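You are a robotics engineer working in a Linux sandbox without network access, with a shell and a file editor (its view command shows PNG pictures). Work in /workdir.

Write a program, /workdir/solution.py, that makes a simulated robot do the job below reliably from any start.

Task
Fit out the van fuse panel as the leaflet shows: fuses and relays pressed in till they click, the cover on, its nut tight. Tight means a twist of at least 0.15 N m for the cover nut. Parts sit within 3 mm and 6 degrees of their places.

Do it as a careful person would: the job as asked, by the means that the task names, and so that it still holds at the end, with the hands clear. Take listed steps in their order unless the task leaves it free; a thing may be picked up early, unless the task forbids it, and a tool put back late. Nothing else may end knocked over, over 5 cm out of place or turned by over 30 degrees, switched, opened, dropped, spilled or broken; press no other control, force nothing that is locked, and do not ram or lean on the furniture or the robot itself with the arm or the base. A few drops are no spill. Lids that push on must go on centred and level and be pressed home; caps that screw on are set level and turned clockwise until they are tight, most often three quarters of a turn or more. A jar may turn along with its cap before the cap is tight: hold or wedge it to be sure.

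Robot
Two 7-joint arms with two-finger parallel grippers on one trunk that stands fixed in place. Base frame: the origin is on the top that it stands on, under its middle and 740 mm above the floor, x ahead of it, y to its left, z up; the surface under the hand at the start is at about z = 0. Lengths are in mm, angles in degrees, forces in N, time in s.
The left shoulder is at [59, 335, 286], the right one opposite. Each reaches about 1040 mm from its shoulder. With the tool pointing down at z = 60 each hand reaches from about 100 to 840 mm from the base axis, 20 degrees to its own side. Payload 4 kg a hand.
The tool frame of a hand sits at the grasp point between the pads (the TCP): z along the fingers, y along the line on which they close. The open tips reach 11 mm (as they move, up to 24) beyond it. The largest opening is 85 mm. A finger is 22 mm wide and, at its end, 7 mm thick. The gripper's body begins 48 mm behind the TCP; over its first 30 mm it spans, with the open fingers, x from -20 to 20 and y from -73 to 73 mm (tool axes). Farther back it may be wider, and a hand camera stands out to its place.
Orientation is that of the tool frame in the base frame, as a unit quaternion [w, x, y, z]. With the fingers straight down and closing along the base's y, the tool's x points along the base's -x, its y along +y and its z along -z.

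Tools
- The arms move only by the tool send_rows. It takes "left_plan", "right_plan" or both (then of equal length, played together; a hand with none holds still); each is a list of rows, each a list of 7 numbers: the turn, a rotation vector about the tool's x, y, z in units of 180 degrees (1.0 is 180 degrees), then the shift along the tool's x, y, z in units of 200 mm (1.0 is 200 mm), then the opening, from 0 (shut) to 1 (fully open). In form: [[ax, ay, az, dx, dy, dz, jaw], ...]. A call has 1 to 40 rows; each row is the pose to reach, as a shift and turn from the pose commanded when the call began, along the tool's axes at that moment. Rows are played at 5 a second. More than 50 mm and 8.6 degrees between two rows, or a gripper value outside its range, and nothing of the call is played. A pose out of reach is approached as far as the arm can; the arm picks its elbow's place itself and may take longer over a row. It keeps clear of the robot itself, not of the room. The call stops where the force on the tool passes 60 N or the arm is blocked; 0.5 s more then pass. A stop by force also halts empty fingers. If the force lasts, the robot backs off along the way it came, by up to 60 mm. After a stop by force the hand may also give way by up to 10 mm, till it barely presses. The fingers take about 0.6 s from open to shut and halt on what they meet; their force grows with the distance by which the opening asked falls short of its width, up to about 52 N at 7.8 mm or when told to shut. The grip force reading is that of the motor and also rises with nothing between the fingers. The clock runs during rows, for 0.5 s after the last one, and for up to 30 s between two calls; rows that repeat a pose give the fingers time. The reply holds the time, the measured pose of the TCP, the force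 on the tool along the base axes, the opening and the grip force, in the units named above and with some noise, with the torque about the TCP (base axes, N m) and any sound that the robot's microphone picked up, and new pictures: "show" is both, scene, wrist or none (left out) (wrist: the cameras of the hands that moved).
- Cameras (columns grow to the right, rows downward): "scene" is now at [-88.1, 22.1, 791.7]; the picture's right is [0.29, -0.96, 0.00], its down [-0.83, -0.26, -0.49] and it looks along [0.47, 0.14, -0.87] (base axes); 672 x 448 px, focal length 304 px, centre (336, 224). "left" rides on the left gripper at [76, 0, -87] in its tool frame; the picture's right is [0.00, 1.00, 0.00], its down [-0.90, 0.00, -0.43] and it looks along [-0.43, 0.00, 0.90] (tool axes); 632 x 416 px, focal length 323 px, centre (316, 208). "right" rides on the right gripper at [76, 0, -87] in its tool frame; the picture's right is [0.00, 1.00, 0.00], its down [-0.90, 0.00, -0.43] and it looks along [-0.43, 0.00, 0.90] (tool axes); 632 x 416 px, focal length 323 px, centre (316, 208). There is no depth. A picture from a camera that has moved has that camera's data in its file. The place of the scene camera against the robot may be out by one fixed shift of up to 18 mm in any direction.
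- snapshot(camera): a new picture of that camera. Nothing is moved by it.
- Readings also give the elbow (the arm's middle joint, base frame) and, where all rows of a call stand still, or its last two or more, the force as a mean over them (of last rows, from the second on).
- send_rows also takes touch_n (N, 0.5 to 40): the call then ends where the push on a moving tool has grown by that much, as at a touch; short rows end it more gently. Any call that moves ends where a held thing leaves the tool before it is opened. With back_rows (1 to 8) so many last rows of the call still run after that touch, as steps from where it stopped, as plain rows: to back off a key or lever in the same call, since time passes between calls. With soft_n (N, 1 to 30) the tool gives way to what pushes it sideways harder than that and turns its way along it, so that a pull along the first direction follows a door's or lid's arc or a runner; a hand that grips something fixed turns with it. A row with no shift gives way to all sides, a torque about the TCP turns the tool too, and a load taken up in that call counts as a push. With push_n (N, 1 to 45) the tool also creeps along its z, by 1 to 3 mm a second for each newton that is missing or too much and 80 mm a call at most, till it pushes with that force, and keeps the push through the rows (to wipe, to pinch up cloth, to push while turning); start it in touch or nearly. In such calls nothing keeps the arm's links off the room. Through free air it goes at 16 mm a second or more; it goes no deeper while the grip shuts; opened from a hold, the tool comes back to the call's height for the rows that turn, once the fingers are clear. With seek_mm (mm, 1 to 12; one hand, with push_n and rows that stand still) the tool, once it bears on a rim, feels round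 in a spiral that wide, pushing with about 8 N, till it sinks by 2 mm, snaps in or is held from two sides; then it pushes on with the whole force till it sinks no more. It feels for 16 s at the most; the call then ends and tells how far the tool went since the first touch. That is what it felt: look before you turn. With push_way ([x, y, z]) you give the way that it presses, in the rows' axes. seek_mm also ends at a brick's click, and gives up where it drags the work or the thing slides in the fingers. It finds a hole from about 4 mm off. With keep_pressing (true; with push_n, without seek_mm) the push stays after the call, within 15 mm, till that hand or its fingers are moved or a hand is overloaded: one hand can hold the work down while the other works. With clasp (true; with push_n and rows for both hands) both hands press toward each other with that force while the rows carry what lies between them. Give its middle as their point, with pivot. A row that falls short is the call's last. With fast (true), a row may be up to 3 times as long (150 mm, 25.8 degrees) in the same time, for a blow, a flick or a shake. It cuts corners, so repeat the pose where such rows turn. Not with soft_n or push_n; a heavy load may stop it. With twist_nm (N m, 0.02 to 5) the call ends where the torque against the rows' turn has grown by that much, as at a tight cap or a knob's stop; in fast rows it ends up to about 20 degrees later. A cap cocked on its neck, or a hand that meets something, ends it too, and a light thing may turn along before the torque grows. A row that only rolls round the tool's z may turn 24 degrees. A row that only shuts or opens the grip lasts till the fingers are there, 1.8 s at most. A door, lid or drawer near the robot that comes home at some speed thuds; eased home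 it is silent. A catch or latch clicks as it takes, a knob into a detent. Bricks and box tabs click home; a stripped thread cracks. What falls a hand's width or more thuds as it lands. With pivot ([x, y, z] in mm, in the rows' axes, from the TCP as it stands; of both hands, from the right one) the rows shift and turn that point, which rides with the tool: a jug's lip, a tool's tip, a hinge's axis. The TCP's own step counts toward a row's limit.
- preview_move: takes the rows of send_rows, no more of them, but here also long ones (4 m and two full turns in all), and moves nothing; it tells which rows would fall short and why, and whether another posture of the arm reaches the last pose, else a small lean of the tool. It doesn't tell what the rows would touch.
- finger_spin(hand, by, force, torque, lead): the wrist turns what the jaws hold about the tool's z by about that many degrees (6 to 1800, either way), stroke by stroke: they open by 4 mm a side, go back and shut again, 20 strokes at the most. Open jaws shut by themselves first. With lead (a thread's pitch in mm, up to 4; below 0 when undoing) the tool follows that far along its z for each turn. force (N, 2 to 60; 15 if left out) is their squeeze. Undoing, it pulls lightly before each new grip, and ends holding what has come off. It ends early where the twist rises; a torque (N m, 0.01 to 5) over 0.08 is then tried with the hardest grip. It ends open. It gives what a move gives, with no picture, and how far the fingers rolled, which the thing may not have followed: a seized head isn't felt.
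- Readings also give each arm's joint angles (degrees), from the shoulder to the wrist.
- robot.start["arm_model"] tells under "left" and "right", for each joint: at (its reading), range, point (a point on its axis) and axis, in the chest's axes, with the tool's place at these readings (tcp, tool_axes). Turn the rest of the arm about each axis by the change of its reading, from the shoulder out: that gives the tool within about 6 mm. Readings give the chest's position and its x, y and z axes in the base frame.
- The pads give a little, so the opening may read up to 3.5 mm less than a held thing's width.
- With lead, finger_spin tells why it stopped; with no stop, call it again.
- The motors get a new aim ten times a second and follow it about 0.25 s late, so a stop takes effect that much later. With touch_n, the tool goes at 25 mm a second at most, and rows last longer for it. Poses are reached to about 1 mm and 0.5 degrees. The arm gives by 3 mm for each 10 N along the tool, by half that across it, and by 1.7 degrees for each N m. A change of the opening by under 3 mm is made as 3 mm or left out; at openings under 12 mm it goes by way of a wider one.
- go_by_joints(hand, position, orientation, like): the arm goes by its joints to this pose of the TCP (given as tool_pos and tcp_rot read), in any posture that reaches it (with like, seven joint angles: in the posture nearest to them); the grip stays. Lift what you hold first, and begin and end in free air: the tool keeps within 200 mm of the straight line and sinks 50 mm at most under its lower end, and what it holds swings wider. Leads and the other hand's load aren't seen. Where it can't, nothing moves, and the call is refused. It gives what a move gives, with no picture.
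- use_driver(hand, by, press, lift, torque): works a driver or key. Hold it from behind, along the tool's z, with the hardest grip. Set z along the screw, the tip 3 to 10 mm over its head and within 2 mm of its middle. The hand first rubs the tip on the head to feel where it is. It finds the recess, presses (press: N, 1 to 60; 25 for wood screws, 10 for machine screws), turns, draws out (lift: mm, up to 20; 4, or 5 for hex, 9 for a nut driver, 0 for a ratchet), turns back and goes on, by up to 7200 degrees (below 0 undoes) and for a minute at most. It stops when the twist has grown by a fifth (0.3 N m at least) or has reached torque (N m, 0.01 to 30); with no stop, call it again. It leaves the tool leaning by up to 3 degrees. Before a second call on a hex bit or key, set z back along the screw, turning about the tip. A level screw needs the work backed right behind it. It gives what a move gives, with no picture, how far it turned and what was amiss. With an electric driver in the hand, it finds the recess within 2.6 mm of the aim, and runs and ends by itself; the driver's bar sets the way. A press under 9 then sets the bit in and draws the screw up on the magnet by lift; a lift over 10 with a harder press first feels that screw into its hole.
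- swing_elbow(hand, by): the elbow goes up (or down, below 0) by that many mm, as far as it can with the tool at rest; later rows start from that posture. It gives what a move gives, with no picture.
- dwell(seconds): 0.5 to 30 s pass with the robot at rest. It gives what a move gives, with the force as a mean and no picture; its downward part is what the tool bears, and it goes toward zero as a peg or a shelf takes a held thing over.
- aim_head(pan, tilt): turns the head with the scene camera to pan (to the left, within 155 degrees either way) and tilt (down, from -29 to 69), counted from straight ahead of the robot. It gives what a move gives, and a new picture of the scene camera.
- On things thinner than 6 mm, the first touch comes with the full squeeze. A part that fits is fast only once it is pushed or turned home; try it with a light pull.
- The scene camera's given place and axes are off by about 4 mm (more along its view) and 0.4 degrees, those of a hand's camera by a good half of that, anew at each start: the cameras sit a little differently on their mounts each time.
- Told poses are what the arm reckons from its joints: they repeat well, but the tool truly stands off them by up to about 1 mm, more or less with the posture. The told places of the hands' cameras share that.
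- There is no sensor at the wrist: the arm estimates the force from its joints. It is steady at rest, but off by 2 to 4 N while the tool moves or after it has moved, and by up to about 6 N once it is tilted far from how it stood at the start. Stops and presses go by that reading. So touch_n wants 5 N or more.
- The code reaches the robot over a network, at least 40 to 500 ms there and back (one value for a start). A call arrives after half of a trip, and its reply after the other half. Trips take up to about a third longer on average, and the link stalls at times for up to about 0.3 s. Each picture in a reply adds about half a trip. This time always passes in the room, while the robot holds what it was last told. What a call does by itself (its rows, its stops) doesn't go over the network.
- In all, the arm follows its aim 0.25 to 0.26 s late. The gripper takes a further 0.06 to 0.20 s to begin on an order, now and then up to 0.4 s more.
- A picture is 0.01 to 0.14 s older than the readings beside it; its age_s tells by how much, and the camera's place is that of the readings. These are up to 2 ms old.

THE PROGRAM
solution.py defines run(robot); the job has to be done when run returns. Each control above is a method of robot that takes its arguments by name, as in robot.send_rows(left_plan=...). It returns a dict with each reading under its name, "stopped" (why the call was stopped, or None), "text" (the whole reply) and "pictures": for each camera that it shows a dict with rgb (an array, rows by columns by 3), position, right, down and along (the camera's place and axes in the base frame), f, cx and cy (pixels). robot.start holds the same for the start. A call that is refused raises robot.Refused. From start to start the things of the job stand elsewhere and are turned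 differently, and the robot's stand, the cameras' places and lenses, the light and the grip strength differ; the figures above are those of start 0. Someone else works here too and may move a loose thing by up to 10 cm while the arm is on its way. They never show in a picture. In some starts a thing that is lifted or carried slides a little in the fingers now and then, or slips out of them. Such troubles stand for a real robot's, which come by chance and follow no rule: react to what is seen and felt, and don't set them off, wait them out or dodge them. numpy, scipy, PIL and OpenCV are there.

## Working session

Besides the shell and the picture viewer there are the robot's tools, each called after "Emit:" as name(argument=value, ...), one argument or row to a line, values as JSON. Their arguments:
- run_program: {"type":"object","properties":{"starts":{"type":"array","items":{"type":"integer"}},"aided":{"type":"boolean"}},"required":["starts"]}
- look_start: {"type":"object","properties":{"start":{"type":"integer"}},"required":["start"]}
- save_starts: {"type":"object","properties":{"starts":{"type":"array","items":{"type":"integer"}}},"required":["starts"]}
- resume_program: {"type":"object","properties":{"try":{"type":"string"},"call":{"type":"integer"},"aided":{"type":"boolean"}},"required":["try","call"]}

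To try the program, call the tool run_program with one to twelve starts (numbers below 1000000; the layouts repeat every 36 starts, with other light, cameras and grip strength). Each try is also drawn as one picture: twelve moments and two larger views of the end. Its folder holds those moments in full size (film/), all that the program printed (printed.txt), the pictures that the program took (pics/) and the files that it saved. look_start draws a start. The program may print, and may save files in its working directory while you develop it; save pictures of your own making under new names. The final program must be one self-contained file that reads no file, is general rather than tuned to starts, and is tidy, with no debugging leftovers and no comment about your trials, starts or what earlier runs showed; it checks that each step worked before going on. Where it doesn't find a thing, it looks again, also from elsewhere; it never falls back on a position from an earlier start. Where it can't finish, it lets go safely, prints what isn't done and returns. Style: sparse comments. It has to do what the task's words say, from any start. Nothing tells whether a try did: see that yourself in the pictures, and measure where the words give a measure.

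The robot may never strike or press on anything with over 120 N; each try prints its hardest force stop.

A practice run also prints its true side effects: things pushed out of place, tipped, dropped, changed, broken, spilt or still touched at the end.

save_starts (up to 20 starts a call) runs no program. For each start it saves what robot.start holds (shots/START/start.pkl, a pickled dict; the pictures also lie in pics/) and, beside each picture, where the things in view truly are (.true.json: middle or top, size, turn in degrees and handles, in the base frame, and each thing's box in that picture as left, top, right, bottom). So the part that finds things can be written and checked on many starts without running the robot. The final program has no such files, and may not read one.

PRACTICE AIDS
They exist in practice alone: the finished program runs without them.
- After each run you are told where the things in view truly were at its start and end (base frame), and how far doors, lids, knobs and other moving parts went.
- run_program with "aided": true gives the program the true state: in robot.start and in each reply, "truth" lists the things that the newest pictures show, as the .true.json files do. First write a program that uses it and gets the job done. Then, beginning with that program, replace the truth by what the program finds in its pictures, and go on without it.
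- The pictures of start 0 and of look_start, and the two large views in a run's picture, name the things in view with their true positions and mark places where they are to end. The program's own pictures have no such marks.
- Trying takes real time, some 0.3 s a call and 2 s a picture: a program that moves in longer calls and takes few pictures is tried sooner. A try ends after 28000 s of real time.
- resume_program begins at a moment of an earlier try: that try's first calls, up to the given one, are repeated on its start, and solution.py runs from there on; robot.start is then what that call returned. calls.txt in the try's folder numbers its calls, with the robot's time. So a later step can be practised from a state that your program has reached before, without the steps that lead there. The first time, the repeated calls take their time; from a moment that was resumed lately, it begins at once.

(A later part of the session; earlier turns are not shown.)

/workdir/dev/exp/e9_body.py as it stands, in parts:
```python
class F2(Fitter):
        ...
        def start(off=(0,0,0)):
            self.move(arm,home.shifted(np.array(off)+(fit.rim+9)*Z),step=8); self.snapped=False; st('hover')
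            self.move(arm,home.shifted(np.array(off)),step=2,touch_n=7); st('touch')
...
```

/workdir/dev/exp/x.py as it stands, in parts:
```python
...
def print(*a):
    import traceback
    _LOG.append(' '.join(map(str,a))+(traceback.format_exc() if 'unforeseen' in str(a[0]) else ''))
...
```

Emit:
run_program(
  starts=[164,166,167,168,169,170],
)

```text
start 164: the program ran to its end; ended at 1158 s after 408 calls; force stops 0; side effects: none; picture: runs/057_start164/film.png
truly, at the start (base frame, mm): fuse cover middle [373.0, -355.0, 18.0], turned 76.0 degrees; yellow fuse middle [394.0, 2.0, 5.0], turned -8.0 degrees; green fuse middle [103.0, 245.0, 5.0], turned 31.0 degrees; yellow fuse middle [445.0, 146.0, 5.0], turned 114.0 degrees; orange fuse middle [281.0, 110.0, 5.0], turned 78.0 degrees; red fuse middle [342.0, 129.0, 5.0], turned 25.0 degrees; blue fuse middle [403.0, -101.0, 5.0], turned -34.0 degrees; plug-in relay middle [114.0, -115.0, 14.0], turned 2.0 degrees; cover nut middle [324.0, 246.0, 7.0], turned -129.0 degrees; leaflet middle [643.0, -167.0, 133.0], turned -93.0 degrees; relay holder middle [210.0, -460.0, 8.0], turned -90.0 degrees
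truly, at the end (base frame, mm): fuse cover middle [246.0, -200.0, 44.0], turned 90.0 degrees; yellow fuse middle [245.0, -128.0, 34.0], turned 90.0 degrees; green fuse middle [245.0, -152.0, 34.0], turned 90.0 degrees; yellow fuse middle [245.0, -176.0, 34.0], turned -90.0 degrees; orange fuse middle [245.0, -224.0, 34.0], turned 90.0 degrees; red fuse middle [245.0, -248.0, 34.0], turned 90.0 degrees; blue fuse middle [245.0, -272.0, 34.0], turned 90.0 degrees; plug-in relay middle [246.0, -312.0, 37.0], turned -90.0 degrees; plug-in relay middle [246.0, -88.0, 37.0], turned 90.0 degrees; cover nut middle [245.0, -200.0, 69.0], turned 68.0 degrees; relay holder middle [210.0, -460.0, 8.0], turned -90.0 degrees
something fell from the right hand; trying again
the yellow fuse has left the right hand; looking for it
the yellow fuse wasn't where the fingers went; trying again
the yellow fuse has left the right hand; looking for it
something fell from the left hand; trying again
the yellow fuse has left the left hand; looking for it
the cover has left the left hand; looking for it
The panel is fitted out.

start 166: the program ran to its end; ended at 1109 s after 433 calls; force stops 0; side effects: none; picture: runs/057_start166/film.png
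truly, at the start (base frame, mm): fuse cover middle [357.0, -332.0, 18.0], turned -88.0 degrees; yellow fuse middle [131.0, -59.0, 17.0], turned 105.0 degrees; green fuse middle [332.0, 56.0, 5.0], turned -30.0 degrees; yellow fuse middle [310.0, 117.0, 5.0], turned -42.0 degrees; orange fuse middle [362.0, -137.0, 5.0], turned -12.0 degrees; red fuse middle [291.0, 279.0, 5.0], turned -56.0 degrees; blue fuse middle [225.0, -35.0, 5.0], turned -135.0 degrees; plug-in relay middle [-23.0, -448.0, 14.0], turned -179.0 degrees; plug-in relay middle [61.0, -577.0, 14.0], turned 66.0 degrees; cover nut middle [238.0, 60.0, 7.0], turned 159.0 degrees; leaflet middle [572.0, -319.0, 133.0], turned -88.0 degrees
truly, at the end (base frame, mm): fuse cover middle [194.0, -250.0, 44.0], turned -90.0 degrees; yellow fuse middle [195.0, -226.0, 34.0], turned 90.0 degrees; green fuse middle [195.0, -202.0, 34.0], turned 90.0 degrees; yellow fuse middle [195.0, -178.0, 34.0], turned 90.0 degrees; orange fuse middle [195.0, -274.0, 34.0], turned -90.0 degrees; red fuse middle [195.0, -298.0, 34.0], turned 90.0 degrees; blue fuse middle [195.0, -322.0, 34.0], turned 90.0 degrees; plug-in relay middle [195.0, -362.0, 37.0], turned 90.0 degrees; plug-in relay middle [195.0, -138.0, 37.0], turned -90.0 degrees; cover nut middle [195.0, -250.0, 69.0], turned 159.0 degrees; relay holder middle [160.0, -510.0, 8.0], turned -90.0 degrees
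the yellow fuse wasn't where the fingers went; trying again
The panel is fitted out.

start 167: the program ran to its end; ended at 934 s after 363 calls; force stops 0; side effects: none; picture: runs/057_start167/film.png
truly, at the start (base frame, mm): fuse cover middle [403.0, -364.0, 18.0], turned 94.0 degrees; yellow fuse middle [51.0, -151.0, 5.0], turned -27.0 degrees; green fuse middle [144.0, 8.0, 5.0], turned -168.0 degrees; yellow fuse middle [60.0, -224.0, 5.0], turned 88.0 degrees; orange fuse middle [11.0, 143.0, 5.0], turned 102.0 degrees; red fuse middle [452.0, -8.0, 5.0], turned -81.0 degrees; blue fuse middle [118.0, 239.0, 5.0], turned 169.0 degrees; plug-in relay middle [323.0, -391.0, 14.0], turned 174.0 degrees; plug-in relay middle [286.0, -496.0, 14.0], turned 45.0 degrees; cover nut middle [341.0, 26.0, 7.0], turned -146.0 degrees; leaflet middle [601.0, -288.0, 133.0], turned -82.0 degrees; relay holder middle [210.0, -460.0, 8.0], turned -90.0 degrees
truly, at the end (base frame, mm): fuse cover middle [246.0, -200.0, 44.0], turned -90.0 degrees; yellow fuse middle [245.0, -128.0, 34.0], turned -90.0 degrees; green fuse middle [245.0, -152.0, 34.0], turned 90.0 degrees; yellow fuse middle [245.0, -176.0, 34.0], turned 90.0 degrees; orange fuse middle [245.0, -224.0, 34.0], turned 90.0 degrees; red fuse middle [245.0, -248.0, 34.0], turned 90.0 degrees; blue fuse middle [245.0, -272.0, 34.0], turned 90.0 degrees; plug-in relay middle [246.0, -312.0, 37.0], turned -90.0 degrees; plug-in relay middle [246.0, -88.0, 37.0], turned -90.0 degrees; cover nut middle [245.0, -200.0, 69.0], turned -162.0 degrees; leaflet middle [601.0, -288.0, 133.0], turned -82.0 degrees; relay holder middle [210.0, -460.0, 8.0], turned -90.0 degrees; brown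 fuse middle [210.0, 150.0, 20.0], turned -90.0 degrees; fuse holder middle [210.0, 150.0, 8.0], turned -90.0 degrees
the green fuse wasn't where the fingers went; trying again
The panel is fitted out.

start 168: the program ran to its end; ended at 1299 s after 441 calls; force stops 1, the hardest at 93 N; side effects: none; picture: runs/057_start168/film.png
truly, at the start (base frame, mm): fuse cover middle [243.0, 125.0, 18.0], turned 57.0 degrees; yellow fuse middle [335.0, 619.0, 5.0], turned -38.0 degrees; green fuse middle [588.0, 432.0, 5.0], turned -74.0 degrees; yellow fuse middle [362.0, 315.0, 5.0], turned -97.0 degrees; orange fuse middle [598.0, 612.0, 5.0], turned -70.0 degrees; red fuse middle [412.0, 210.0, 5.0], turned 47.0 degrees; plug-in relay middle [-45.0, 268.0, 14.0], turned -156.0 degrees; plug-in relay middle [55.0, 84.0, 14.0], turned -166.0 degrees; cover nut middle [491.0, 366.0, 7.0], turned 17.0 degrees; leaflet middle [512.0, 32.0, 133.0], turned -137.0 degrees; brown fuse middle [467.0, 594.0, 20.0], turned -135.0 degrees; fuse holder middle [467.0, 594.0, 8.0], turned -135.0 degrees
truly, at the end (base frame, mm): fuse cover middle [244.0, 321.0, 44.0], turned -135.0 degrees; yellow fuse middle [261.0, 339.0, 34.0], turned 45.0 degrees; green fuse middle [278.0, 356.0, 34.0], turned -135.0 degrees; yellow fuse middle [295.0, 372.0, 34.0], turned -135.0 degrees; orange fuse middle [227.0, 305.0, 34.0], turned 45.0 degrees; red fuse middle [210.0, 288.0, 34.0], turned 45.0 degrees; blue fuse middle [193.0, 271.0, 34.0], turned 45.0 degrees; plug-in relay middle [165.0, 242.0, 37.0], turned 45.0 degrees; plug-in relay middle [324.0, 401.0, 37.0], turned -135.0 degrees; cover nut middle [244.0, 322.0, 69.0], turned -62.0 degrees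; leaflet middle [512.0, 32.0, 133.0], turned -137.0 degrees; brown fuse middle [467.0, 594.0, 20.0], turned -135.0 degrees; fuse holder middle [467.0, 594.0, 8.0], turned -135.0 degrees
the yellow fuse doesn't click; trying again
the nut wasn't where the fingers went; trying again
The panel is fitted out.

start 169: the program ran to its end; ended at 1072 s after 374 calls; force stops 0; side effects: none; picture: runs/057_start169/film.png
truly, at the start (base frame, mm): fuse cover middle [378.0, 128.0, 18.0], turned 44.0 degrees; green fuse middle [629.0, 358.0, 5.0], turned 139.0 degrees; yellow fuse middle [383.0, 459.0, 5.0], turned 60.0 degrees; orange fuse middle [344.0, 568.0, 5.0], turned 63.0 degrees; red fuse middle [547.0, 389.0, 5.0], turned 65.0 degrees; blue fuse middle [330.0, 418.0, 5.0], turned 89.0 degrees; plug-in relay middle [53.0, 201.0, 14.0], turned -47.0 degrees; plug-in relay middle [209.0, 100.0, 18.0], turned -129.0 degrees; cover nut middle [549.0, 205.0, 7.0], turned 109.0 degrees; leaflet middle [633.0, 4.0, 133.0], turned -138.0 degrees; brown fuse middle [537.0, 523.0, 20.0], turned -135.0 degrees; fuse holder middle [537.0, 523.0, 8.0], turned -135.0 degrees; relay holder middle [106.0, 92.0, 8.0], turned -135.0 degrees
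truly, at the end (base frame, mm): fuse cover middle [314.0, 251.0, 44.0], turned 45.0 degrees; yellow fuse middle [331.0, 268.0, 34.0], turned 45.0 degrees; green fuse middle [348.0, 285.0, 34.0], turned 45.0 degrees; yellow fuse middle [365.0, 302.0, 34.0], turned 45.0 degrees; orange fuse middle [297.0, 234.0, 34.0], turned 45.0 degrees; red fuse middle [280.0, 217.0, 34.0], turned 45.0 degrees; blue fuse middle [263.0, 200.0, 34.0], turned -135.0 degrees; plug-in relay middle [236.0, 171.0, 38.0], turned -135.0 degrees; plug-in relay middle [393.0, 331.0, 38.0], turned -135.0 degrees; cover nut middle [315.0, 251.0, 69.0], turned 85.0 degrees; brown fuse middle [537.0, 523.0, 20.0], turned -135.0 degrees; fuse holder middle [537.0, 523.0, 8.0], turned -135.0 degrees
something fell from the left hand; trying again
the green fuse has left the left hand; looking for it
The panel is fitted out.

start 170: the program ran to its end; ended at 1048 s after 385 calls; force stops 0; side effects: none; picture: runs/057_start170/film.png
truly, at the start (base frame, mm): fuse cover middle [327.0, -286.0, 18.0], turned 97.0 degrees; yellow fuse middle [357.0, -74.0, 5.0], turned -101.0 degrees; green fuse middle [27.0, -118.0, 5.0], turned -157.0 degrees; yellow fuse middle [231.0, 83.0, 5.0], turned -148.0 degrees; orange fuse middle [57.0, 213.0, 5.0], turned -92.0 degrees; red fuse middle [85.0, -81.0, 5.0], turned 11.0 degrees; blue fuse middle [417.0, 97.0, 5.0], turned 122.0 degrees; plug-in relay middle [301.0, -546.0, 14.0], turned 48.0 degrees; plug-in relay middle [278.0, -472.0, 14.0], turned -14.0 degrees; cover nut middle [280.0, 18.0, 7.0], turned 13.0 degrees; leaflet middle [569.0, -321.0, 133.0], turned -80.0 degrees
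truly, at the end (base frame, mm): fuse cover middle [195.0, -251.0, 44.0], turned 90.0 degrees; yellow fuse middle [195.0, -178.0, 35.0], turned 90.0 degrees; green fuse middle [195.0, -202.0, 34.0], turned -90.0 degrees; yellow fuse middle [195.0, -226.0, 34.0], turned 90.0 degrees; orange fuse middle [195.0, -274.0, 34.0], turned 90.0 degrees; red fuse middle [195.0, -298.0, 34.0], turned 90.0 degrees; blue fuse middle [195.0, -322.0, 34.0], turned -90.0 degrees; plug-in relay middle [195.0, -138.0, 37.0], turned -90.0 degrees; plug-in relay middle [195.0, -362.0, 37.0], turned 90.0 degrees; cover nut middle [195.0, -250.0, 69.0], turned 2.0 degrees; relay holder middle [160.0, -510.0, 8.0], turned -90.0 degrees; brown fuse middle [160.0, 100.0, 20.0], turned -90.0 degrees; fuse holder middle [160.0, 100.0, 8.0], turned -90.0 degrees
something fell from the right hand; trying again
the relay has left the right hand; looking for it
The panel is fitted out.
```

View /workdir/runs/057_start168/film.png

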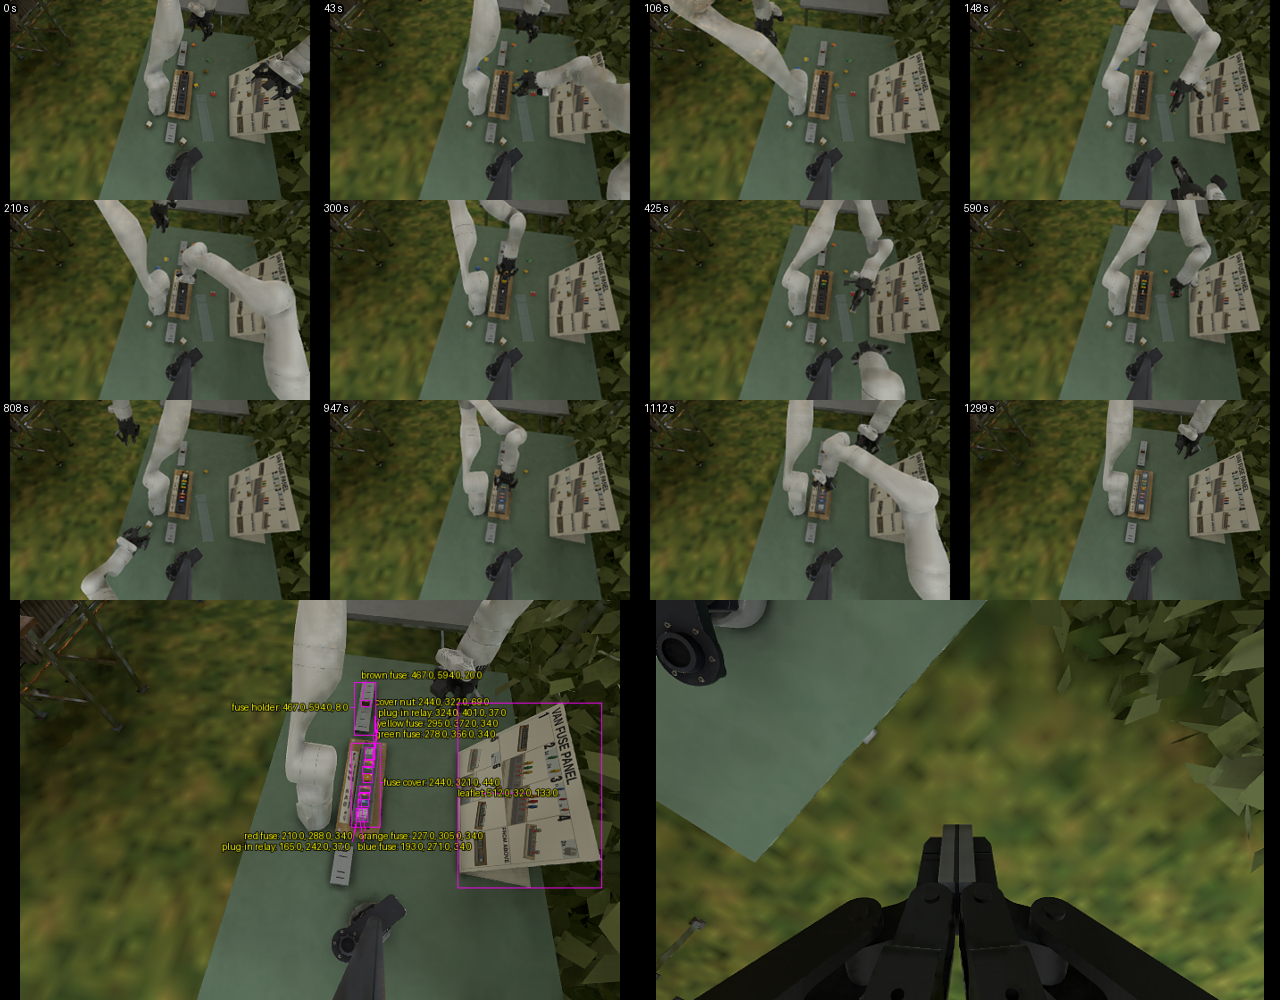

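```bash
cd /workdir; ls runs/057_start168; cat runs/057_start168/printed.txt; cat runs/057_start168/calls.txt | awk '{printf "%s:%s:%s ",$1,$2,substr($4,1,4)} END{print ""}'; grep -vE "^[0-9]+ [0-9.]+ s [a-z_]+$" runs/057_start168/calls.txt | head; cat dev/p.py dev/q.sh | head -40
```

```text
calls.txt
film
film.png
pics
printed.txt
solution.py
the yellow fuse doesn't click; trying again
the nut wasn't where the fingers went; trying again
The panel is fitted out.
1:4.7:go_b 2:4.9:snap 3:8.3:go_b 4:8.5:snap 5:16.8:go_b 6:17.0:snap 7:20.2:go_b 8:21.2:go_b 9:22.3:go_b 10:23.4:go_b 11:24.5:go_b 12:25.6:go_b 13:26.6:go_b 14:27.7:go_b 15:28.8:go_b 16:29.9:go_b 17:31.0:go_b 18:33.4:go_b 19:33.6:snap 20:43.5:go_b 21:43.7:snap 22:44.1:snap 23:69.5:go_b 24:69.7:snap 25:74.1:go_b 26:74.3:snap 27:83.4:go_b 28:88.2:go_b 29:88.4:snap 30:92.8:go_b 31:93.1:snap 32:100.4:go_b 33:103.2:go_b 34:106.0:go_b 35:109.0:go_b 36:111.9:go_b 37:116.8:go_b 38:118.8:go_b 39:119.0:snap 40:122.9:go_b 41:123.1:snap 42:126.2:send 43:128.9:send 44:130.6:send 45:133.1:send 46:140.5:go_b 47:140.7:snap 48:148.4:go_b 49:151.6:go_b 50:152.9:go_b 51:155.1:send 52:157.2:send 53:159.1:send 54:160.8:send 55:162.9:send 56:167.2:go_b 57:176.8:go_b 58:177.0:snap 59:178.2:send 60:181.5:send 61:184.3:send 62:186.8:send 63:191.1:send 64:193.2:send 65:194.9:send 66:196.4:send 67:198.1:send 68:201.4:send 69:203.3:send 70:207.7:send 71:209.8:send 72:211.1:send 73:213.2:send 74:216.2:send 75:218.7:send 76:223.5:send 77:225.4:send 78:226.8:send 79:228.7:send 80:236.9:go_b 81:238.5:go_b 82:241.7:go_b 83:244.6:go_b 84:247.5:go_b 85:252.1:go_b 86:252.3:snap 87:255.5:go_b 88:255.7:snap 89:260.2:go_b 90:260.4:snap 91:268.3:go_b 92:268.5:snap 93:273.5:go_b 94:273.8:snap 95:276.3:send 96:279.2:send 97:281.1:send 98:283.9:send 99:284.9:go_b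 100:285.1:snap 101:286.3:send 102:289.6:send 103:292.2:send 104:294.8:send 105:296.9:send 106:298.8:send 107:300.3:send 108:302.2:send 109:305.5:go_b 110:305.8:snap 111:308.4:send 112:311.1:send 113:313.0:send 114:315.5:send 115:322.0:go_b 116:322.2:snap 117:327.6:go_b 118:330.4:go_b 119:332.6:send 120:334.5:send 121:336.2:send 122:337.9:send 123:339.8:send 124:344.1:go_b 125:348.1:go_b 126:359.0:go_b 127:359.2:snap 128:360.4:send 129:363.7:send 130:366.5:send 131:369.0:send 132:373.3:send 133:375.5:send 134:377.2:send 135:378.7:send 136:380.8:send 137:386.5:go_b 138:386.7:snap 139:389.3:send 140:392.1:send 141:393.9:send 142:396.4:send 143:403.2:go_b 144:406.5:go_b 145:410.8:go_b 146:413.2:go_b 147:417.3:go_b 148:418.3:go_b 149:418.5:snap 150:423.0:go_b 151:424.9:go_b 152:427.2:go_b 153:429.3:send 154:431.2:send 155:432.9:send 156:434.8:send 157:436.7:send 158:441.2:go_b 159:444.8:go_b 160:447.5:go_b 161:447.7:snap 162:448.9:send 163:452.2:send 164:455.1:send 165:457.6:send 166:461.9:send 167:464.0:send 168:465.7:send 169:467.2:send 170:469.2:send 171:477.0:go_b 172:477.2:snap 173:479.5:send 174:482.2:send 175:484.1:send 176:486.7:send 177:493.9:go_b 178:498.0:go_b 179:500.1:go_b 180:502.2:go_b 181:504.4:go_b 182:511.7:go_b 183:511.9:snap 184:517.3:go_b 185:519.7:go_b 186:522.9:go_b 187:525.0:send 188:526.9:send 189:528.8:send 190:530.7:send 191:532.6:send 192:537.3:go_b 193:540.2:go_b 194:542.4:go_b 195:543.5:go_b 196:543.7:snap 197:544.9:send 198:548.2:send 199:551.3:send 200:553.8:send 201:555.9:send 202:557.8:send 203:559.3:send 204:561.2:send 205:565.4:go_b 206:568.4:go_b 207:571.8:go_b 208:573.2:go_b 209:576.5:go_b 210:583.9:go_b 211:584.1:snap 212:586.9:send 213:589.6:send 214:591.5:send 215:594.0:send 216:595.9:go_b 217:598.4:go_b 218:598.6:snap 219:604.5:go_b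 220:606.0:go_b 221:608.6:go_b 222:610.7:send 223:612.8:send 224:614.7:send 225:616.5:send 226:618.6:send 227:619.9:go_b 228:621.3:go_b 229:624.3:go_b 230:625.6:go_b 231:625.8:snap 232:627.0:send 233:630.3:send 234:633.5:send 235:636.0:send 236:638.1:send 237:640.1:send 238:641.6:send 239:643.5:send 240:648.1:go_b 241:648.4:snap 242:650.7:send 243:653.5:send 244:655.4:send 245:657.9:send 246:660.9:go_b 247:663.6:go_b 248:663.9:snap 249:665.9:go_b 250:668.1:go_b 251:670.0:go_b 252:672.1:send 253:674.0:send 254:675.9:send 255:677.8:send 256:679.8:send 257:681.4:go_b 258:684.5:go_b 259:684.7:snap 260:685.9:send 261:689.2:send 262:692.6:send 263:695.1:send 264:697.3:send 265:699.0:send 266:700.5:send 267:702.4:send 268:704.8:go_b 269:707.2:go_b 270:708.1:go_b 271:708.3:snap 272:710.9:send 273:713.6:send 274:715.5:send 275:718.3:send 276:721.7:go_b 277:724.8:go_b 278:725.0:snap 279:729.1:go_b 280:731.3:send 281:733.4:send 282:735.3:send 283:737.0:send 284:739.1:send 285:742.1:go_b 286:742.3:snap 287:743.5:send 288:747.0:send 289:749.1:send 290:751.4:send 291:753.9:send 292:756.0:send 293:758.1:send 294:759.7:send 295:761.6:send 296:765.0:go_b 297:767.5:go_b 298:771.3:go_b 299:771.5:snap 300:785.2:go_b 301:787.1:go_b 302:795.1:go_b 303:796.9:go_b 304:799.2:go_b 305:802.6:go_b 306:805.5:go_b 307:808.1:go_b 308:809.7:go_b 309:810.0:snap 310:813.8:go_b 311:818.5:go_b 312:820.7:go_b 313:823.7:go_b 314:827.0:go_b 315:828.3:go_b 316:830.9:go_b 317:833.9:go_b 318:834.1:snap 319:836.8:send 320:839.5:send 321:841.2:send 322:843.9:send 323:846.1:go_b 324:850.1:go_b 325:850.3:snap 326:852.0:go_b 327:857.8:go_b 328:859.5:go_b 329:861.6:send 330:863.5:send 331:865.4:send 332:867.1:send 333:869.0:send 334:873.2:go_b 335:876.7:go_b 336:882.4:go_b 337:882.6:snap 338:883.8:send 339:887.1:send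 340:889.6:send 341:891.9:send 342:894.4:send 343:896.5:send 344:898.2:send 345:899.7:send 346:901.6:send 347:904.5:go_b 348:904.7:snap 349:908.7:go_b 350:909.0:snap 351:911.6:go_b 352:911.8:snap 353:913.9:send 354:916.6:send 355:918.5:send 356:921.2:send 357:924.6:go_b 358:926.8:go_b 359:929.5:go_b 360:929.7:snap 361:930.8:send 362:934.7:send 363:938.0:send 364:941.5:send 365:945.0:send 366:947.1:send 367:949.7:send 368:951.3:send 369:953.6:send 370:959.3:go_b 371:959.5:snap 372:964.2:send 373:967.1:send 374:969.0:send 375:970.9:send 376:973.2:send 377:981.4:go_b 378:981.6:snap 379:989.9:go_b 380:990.1:snap 381:994.9:send 382:997.8:send 383:999.7:send 384:1002.4:send 385:1005.8:go_b 386:1006.0:snap 387:1007.2:send 388:1010.7:send 389:1013.6:send 390:1014.9:send 391:1016.6:send 392:1018.1:send 393:1020.0:send 394:1023.5:go_b 395:1030.3:go_b 396:1032.4:go_b 397:1035.6:go_b 398:1038.6:go_b 399:1038.8:snap 400:1040.9:send 401:1043.2:send 402:1044.3:send 403:1053.2:fing 404:1059.1:send 405:1067.9:fing 406:1073.9:send 407:1082.7:fing 408:1088.8:send 409:1097.7:fing 410:1103.6:send 411:1112.5:fing 412:1118.6:send 413:1127.5:fing 414:1133.4:send 415:1142.3:fing 416:1148.2:send 417:1157.0:fing 418:1163.1:send 419:1172.0:fing 420:1177.9:send 421:1186.7:fing 422:1192.7:send 423:1201.5:fing 424:1207.6:send 425:1216.7:fing 426:1222.8:send 427:1232.0:fing 428:1237.9:send 429:1246.8:fing 430:1253.0:send 431:1267.2:fing 432:1268.8:send 433:1270.3:send 434:1272.0:send 435:1274.9:send 436:1277.0:send 437:1278.0:go_b 438:1288.6:go_b 439:1291.8:go_b 440:1294.0:go_b 441:1299.4:go_b 
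import sys,re,glob
d=sys.argv[1]+('' if 'start' in sys.argv[1] else '*'); f=(glob.glob(f'/workdir/runs/{d}/log.txt')+glob.glob(f'/workdir/runs/{d}/printed.txt'))[0]
last=None; out=[]
for l in open(f):
    l=l.rstrip(); m=re.search(r'\| hardest press of base, trunk or arm so far: (\d+) N',l)
    new=m and m.group(1)!=last
    if m: last=m.group(1)
    l=re.sub(r'\| hardest press of base, trunk or arm so far: \d+ N ?','',l); l=re.sub(r'\| stops so far: \d+(, the hardest at \d+ N)? ?','',l)
    l=l.replace(' (the readings are from after the stop); the commanded pose is now the measured one','')
    if new: l+=f' <<<PRESS {last}'
    if '   . ' in l and not new and '|' not in l and 'push_n' not in l: continue
    if len(sys.argv)>2 and re.search(sys.argv[2],l): continue
    print(l[:210])
#!/bin/bash
# q.sh run [width] : terse log
python3 /workdir/dev/p.py $1 'park|panel_in|width|look_at|fix|finger_spin|hand_over|insert (l|r)|done|LOSE|something fell;|studied False|\]        [a-z ]+\[[^]]*\] up \[[^]]*\] sharp [0-9.]+ fit [0-9.]+ (d|no)|push_n|touch$|gauge [a-z]+ w' | awk '/FIT/{f=1} f' | sed -E 's/ +/ /g; s/ sharp [0-9.]+//; s/; trying again//' | cut -c1-${2:-130} | uniq -c | sed -E 's/^ +1 //'
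```

```bash
cd /workdir; cat > solution.py <<'EOF'
def run(robot):
    print(robot.start["text"])
EOF
```

```text
(no output)
```

Emit:
resume_program(
  try="057_start168",
  call=79,
)

```text
start 168: the program ran to its end; ended at 229 s after 0 calls; force stops 1, the hardest at 93 N; side effects: none; picture: runs/058_start168/film.png
truly, at the start (base frame, mm): fuse cover middle [243.0, 125.0, 18.0], turned 57.0 degrees; yellow fuse middle [335.0, 619.0, 5.0], turned -38.0 degrees; green fuse middle [588.0, 432.0, 5.0], turned -74.0 degrees; yellow fuse middle [362.0, 315.0, 5.0], turned -97.0 degrees; orange fuse middle [598.0, 612.0, 5.0], turned -70.0 degrees; red fuse middle [412.0, 210.0, 5.0], turned 47.0 degrees; plug-in relay middle [-45.0, 268.0, 14.0], turned -156.0 degrees; plug-in relay middle [55.0, 84.0, 14.0], turned -166.0 degrees; cover nut middle [491.0, 366.0, 7.0], turned 17.0 degrees; leaflet middle [512.0, 32.0, 133.0], turned -137.0 degrees; brown fuse middle [467.0, 594.0, 20.0], turned -135.0 degrees; fuse holder middle [467.0, 594.0, 8.0], turned -135.0 degrees
truly, at the end (base frame, mm): fuse cover middle [243.0, 125.0, 18.0], turned 57.0 degrees; yellow fuse middle [335.0, 619.0, 5.0], turned -38.0 degrees; green fuse middle [588.0, 432.0, 5.0], turned -74.0 degrees; yellow fuse middle [294.0, 373.0, 39.0], turned -135.0 degrees; orange fuse middle [598.0, 612.0, 5.0], turned -70.0 degrees; red fuse middle [412.0, 210.0, 5.0], turned 47.0 degrees; blue fuse middle [238.0, 587.0, 5.0], turned 19.0 degrees; plug-in relay middle [-45.0, 268.0, 14.0], turned -156.0 degrees; plug-in relay middle [55.0, 84.0, 14.0], turned -166.0 degrees; cover nut middle [491.0, 366.0, 7.0], turned 17.0 degrees; brown fuse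 middle [467.0, 594.0, 20.0], turned -135.0 degrees; fuse holder middle [467.0, 594.0, 8.0], turned -135.0 degrees; relay holder middle [35.0, 163.0, 8.0], turned -135.0 degrees; leaflet middle [512.0, 32.0, 133.0], turned -137.0 degrees
clock: 228.7
left_tool_pos: [300.3, 649.8, 260.1]
left_tcp_rot: [-0.001, 1.0, -0.002, -0.001]
left_wrist_force: [1.0, 0.2, 0.2]
left_torque: [0.08, 0.22, -0.08]
left_width: 48.4
left_finger_force: 0.0
left_joint angles: [-99.9, 33.1, -74.0, 96.1, 32.8, 76.2, 20.3]
left_elbow: [11.0, 550.0, 642.0]
right_tool_pos: [292.0, 370.1, 147.8]
right_tcp_rot: [0.12, -0.38, 0.916, 0.052]
right_wrist_force: [0.8, -0.1, -0.5]
right_torque: [-0.01, 0.16, 0.06]
right_width: 0.0
right_finger_force: 43.1
right_joint angles: [65.1, 61.6, -32.3, 42.0, -141.4, -70.5, -43.7]
right_elbow: [221.0, 1.0, 488.9]
right joints allow a turn about the tool's z of: [140.0, -220.0]
chest position: [0.0, 0.1, 285.8]
chest axes: [[1.0, 0.0, 0.0], [0.0, 1.0, 0.0], [0.0, 0.0, 1.0]]
head pan, tilt: [55.5, 63.5]
stops so far: 2, the hardest at 93 N
```

Emit:
resume_program(
  try="057_start168",
  call=77,
)

```text
start 168: the program ran to its end; ended at 226 s after 0 calls; force stops 1, the hardest at 93 N; side effects: fp fuse2 is still touched; picture: runs/059_start168/film.png
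truly, at the start (base frame, mm): fuse cover middle [243.0, 125.0, 18.0], turned 57.0 degrees; yellow fuse middle [335.0, 619.0, 5.0], turned -38.0 degrees; green fuse middle [588.0, 432.0, 5.0], turned -74.0 degrees; yellow fuse middle [362.0, 315.0, 5.0], turned -97.0 degrees; orange fuse middle [598.0, 612.0, 5.0], turned -70.0 degrees; red fuse middle [412.0, 210.0, 5.0], turned 47.0 degrees; plug-in relay middle [-45.0, 268.0, 14.0], turned -156.0 degrees; plug-in relay middle [55.0, 84.0, 14.0], turned -166.0 degrees; cover nut middle [491.0, 366.0, 7.0], turned 17.0 degrees; leaflet middle [512.0, 32.0, 133.0], turned -137.0 degrees; brown fuse middle [467.0, 594.0, 20.0], turned -135.0 degrees; fuse holder middle [467.0, 594.0, 8.0], turned -135.0 degrees
truly, at the end (base frame, mm): fuse cover middle [243.0, 125.0, 18.0], turned 57.0 degrees; yellow fuse middle [335.0, 619.0, 5.0], turned -38.0 degrees; green fuse middle [588.0, 432.0, 5.0], turned -74.0 degrees; yellow fuse middle [295.0, 374.0, 39.0], turned -135.0 degrees; orange fuse middle [598.0, 612.0, 5.0], turned -70.0 degrees; red fuse middle [412.0, 210.0, 5.0], turned 47.0 degrees; blue fuse middle [238.0, 587.0, 5.0], turned 19.0 degrees; plug-in relay middle [-45.0, 268.0, 14.0], turned -156.0 degrees; plug-in relay middle [55.0, 84.0, 14.0], turned -166.0 degrees; cover nut middle [491.0, 366.0, 7.0], turned 17.0 degrees; brown fuse middle [467.0, 594.0, 20.0], turned -135.0 degrees; fuse holder middle [467.0, 594.0, 8.0], turned -135.0 degrees; relay holder middle [35.0, 163.0, 8.0], turned -135.0 degrees; leaflet middle [512.0, 32.0, 133.0], turned -137.0 degrees
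clock: 225.4
left_tool_pos: [300.2, 649.8, 260.1]
left_tcp_rot: [-0.001, 1.0, -0.002, -0.001]
left_wrist_force: [1.1, 0.3, 0.2]
left_mean force: [1.01, 0.22, 0.26]
left_torque: [0.05, 0.21, -0.09]
left_width: 48.4
left_finger_force: 0.0
left_joint angles: [-99.9, 33.1, -74.0, 96.1, 32.8, 76.2, 20.2]
left_elbow: [11.0, 550.1, 641.8]
right_tool_pos: [302.9, 378.9, 81.4]
right_tcp_rot: [0.147, -0.372, 0.914, 0.072]
right_wrist_force: [-0.2, -0.4, 5.2]
right_mean force: [0.01, -0.4, 5.3]
right_torque: [0.03, -0.04, -0.03]
right_width: 0.0
right_finger_force: 43.2
right_joint angles: [64.2, 63.9, -29.0, 50.6, -138.5, -57.0, -49.5]
right_elbow: [229.1, 5.8, 474.0]
right joints allow a turn about the tool's z of: [140.0, -230.0]
chest position: [0.0, 0.1, 285.8]
chest axes: [[1.0, 0.0, 0.0001], [0.0, 1.0, 0.0001], [-0.0001, -0.0001, 1.0]]
head pan, tilt: [55.5, 63.5]
stops so far: 2, the hardest at 93 N
```

Emit:
resume_program(
  try="057_start168",
  call=76,
)

```text
start 168: the program ran to its end; ended at 224 s after 0 calls; force stops 1, the hardest at 93 N; side effects: fp fuse2 is still touched; picture: runs/060_start168/film.png
truly, at the start (base frame, mm): fuse cover middle [243.0, 125.0, 18.0], turned 57.0 degrees; yellow fuse middle [335.0, 619.0, 5.0], turned -38.0 degrees; green fuse middle [588.0, 432.0, 5.0], turned -74.0 degrees; yellow fuse middle [362.0, 315.0, 5.0], turned -97.0 degrees; orange fuse middle [598.0, 612.0, 5.0], turned -70.0 degrees; red fuse middle [412.0, 210.0, 5.0], turned 47.0 degrees; plug-in relay middle [-45.0, 268.0, 14.0], turned -156.0 degrees; plug-in relay middle [55.0, 84.0, 14.0], turned -166.0 degrees; cover nut middle [491.0, 366.0, 7.0], turned 17.0 degrees; leaflet middle [512.0, 32.0, 133.0], turned -137.0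 degrees; brown fuse middle [467.0, 594.0, 20.0], turned -135.0 degrees; fuse holder middle [467.0, 594.0, 8.0], turned -135.0 degrees
truly, at the end (base frame, mm): fuse cover middle [243.0, 125.0, 18.0], turned 57.0 degrees; yellow fuse middle [335.0, 619.0, 5.0], turned -38.0 degrees; green fuse middle [588.0, 432.0, 5.0], turned -74.0 degrees; yellow fuse middle [295.0, 374.0, 39.0], turned -135.0 degrees; orange fuse middle [598.0, 612.0, 5.0], turned -70.0 degrees; red fuse middle [412.0, 210.0, 5.0], turned 47.0 degrees; blue fuse middle [238.0, 587.0, 5.0], turned 19.0 degrees; plug-in relay middle [-45.0, 268.0, 14.0], turned -156.0 degrees; plug-in relay middle [55.0, 84.0, 14.0], turned -166.0 degrees; cover nut middle [491.0, 366.0, 7.0], turned 17.0 degrees; brown fuse middle [467.0, 594.0, 20.0], turned -135.0 degrees; fuse holder middle [467.0, 594.0, 8.0], turned -135.0 degrees; relay holder middle [35.0, 163.0, 8.0], turned -135.0 degrees; leaflet middle [512.0, 32.0, 133.0], turned -137.0 degrees
clock: 223.5
left_tool_pos: [300.2, 649.8, 260.1]
left_tcp_rot: [-0.001, 1.0, -0.002, -0.001]
left_wrist_force: [1.0, 0.2, 0.3]
left_mean force: [0.14, 0.39, -0.03]
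left_torque: [0.09, 0.22, -0.1]
left_width: 48.4
left_finger_force: 0.0
left_joint angles: [-99.9, 33.1, -74.0, 96.1, 32.8, 76.2, 20.2]
left_elbow: [11.0, 550.1, 641.8]
right_tool_pos: [302.3, 378.5, 81.6]
right_tcp_rot: [0.145, -0.372, 0.914, 0.071]
right_wrist_force: [-0.4, -1.0, 2.7]
right_mean force: [-1.3, -9.06, 45.58]
right_torque: [0.03, 0.06, -0.06]
right_width: 0.0
right_finger_force: 43.2
right_joint angles: [64.3, 63.9, -29.1, 50.3, -138.7, -57.3, -49.3]
right_elbow: [229.1, 5.8, 474.0]
right joints allow a turn about the tool's z of: [140.0, -230.0]
chest position: [0.0, 0.1, 285.8]
chest axes: [[1.0, 0.0, 0.0], [0.0, 1.0, 0.0], [0.0, 0.0, 1.0]]
head pan, tilt: [55.5, 63.5]
stops so far: 2, the hardest at 93 N
stopped in row 18 (right hand): the arm was blocked; the commanded pose is now the measured one
```

Emit:
resume_program(
  try="057_start168",
  call=69,
)

```text
start 168: the program ran to its end; ended at 203 s after 0 calls; force stops 1, the hardest at 93 N; side effects: fp fuse2 is still touched; picture: runs/061_start168/film.png
truly, at the start (base frame, mm): fuse cover middle [243.0, 125.0, 18.0], turned 57.0 degrees; yellow fuse middle [335.0, 619.0, 5.0], turned -38.0 degrees; green fuse middle [588.0, 432.0, 5.0], turned -74.0 degrees; yellow fuse middle [362.0, 315.0, 5.0], turned -97.0 degrees; orange fuse middle [598.0, 612.0, 5.0], turned -70.0 degrees; red fuse middle [412.0, 210.0, 5.0], turned 47.0 degrees; plug-in relay middle [-45.0, 268.0, 14.0], turned -156.0 degrees; plug-in relay middle [55.0, 84.0, 14.0], turned -166.0 degrees; cover nut middle [491.0, 366.0, 7.0], turned 17.0 degrees; leaflet middle [512.0, 32.0, 133.0], turned -137.0 degrees; brown fuse middle [467.0, 594.0, 20.0], turned -135.0 degrees; fuse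 holder middle [467.0, 594.0, 8.0], turned -135.0 degrees
truly, at the end (base frame, mm): fuse cover middle [243.0, 125.0, 18.0], turned 57.0 degrees; yellow fuse middle [335.0, 619.0, 5.0], turned -38.0 degrees; green fuse middle [588.0, 432.0, 5.0], turned -74.0 degrees; yellow fuse middle [294.0, 372.0, 39.0], turned -135.0 degrees; orange fuse middle [598.0, 612.0, 5.0], turned -70.0 degrees; red fuse middle [412.0, 210.0, 5.0], turned 47.0 degrees; blue fuse middle [238.0, 587.0, 5.0], turned 19.0 degrees; plug-in relay middle [-45.0, 268.0, 14.0], turned -156.0 degrees; plug-in relay middle [55.0, 84.0, 14.0], turned -166.0 degrees; cover nut middle [491.0, 366.0, 7.0], turned 17.0 degrees; brown fuse middle [467.0, 594.0, 20.0], turned -135.0 degrees; fuse holder middle [467.0, 594.0, 8.0], turned -135.0 degrees; relay holder middle [35.0, 163.0, 8.0], turned -135.0 degrees; leaflet middle [512.0, 32.0, 133.0], turned -137.0 degrees
clock: 203.3
left_tool_pos: [300.2, 649.8, 260.1]
left_tcp_rot: [-0.001, 1.0, -0.002, -0.001]
left_wrist_force: [0.3, 0.4, 0.0]
left_mean force: [-0.23, 0.75, 0.13]
left_torque: [0.05, 0.17, -0.06]
left_width: 48.4
left_finger_force: 0.0
left_joint angles: [-99.9, 33.1, -74.0, 96.1, 32.8, 76.2, 20.2]
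left_elbow: [11.0, 550.1, 641.8]
right_tool_pos: [304.7, 379.6, 60.1]
right_tcp_rot: [0.13, -0.377, 0.915, 0.057]
right_wrist_force: [0.7, 1.2, 3.4]
right_mean force: [0.38, -4.2, 15.28]
right_torque: [-0.04, -0.15, -0.05]
right_width: 0.0
right_finger_force: 43.7
right_joint angles: [65.3, 67.0, -27.2, 45.8, -141.8, -59.5, -45.7]
right_elbow: [227.1, 17.8, 453.0]
right joints allow a turn about the tool's z of: [140.0, -230.0]
chest position: [0.0, 0.1, 285.8]
chest axes: [[1.0, 0.0, 0.0], [0.0, 1.0, 0.0], [0.0, 0.0, 1.0]]
head pan, tilt: [55.5, 63.5]
stops so far: 1, the hardest at 93 N
stopped in row 7 (right hand): the force on the tool passed its limit at 93 N (the readings are from after the stop); the commanded pose is now the measured one
```

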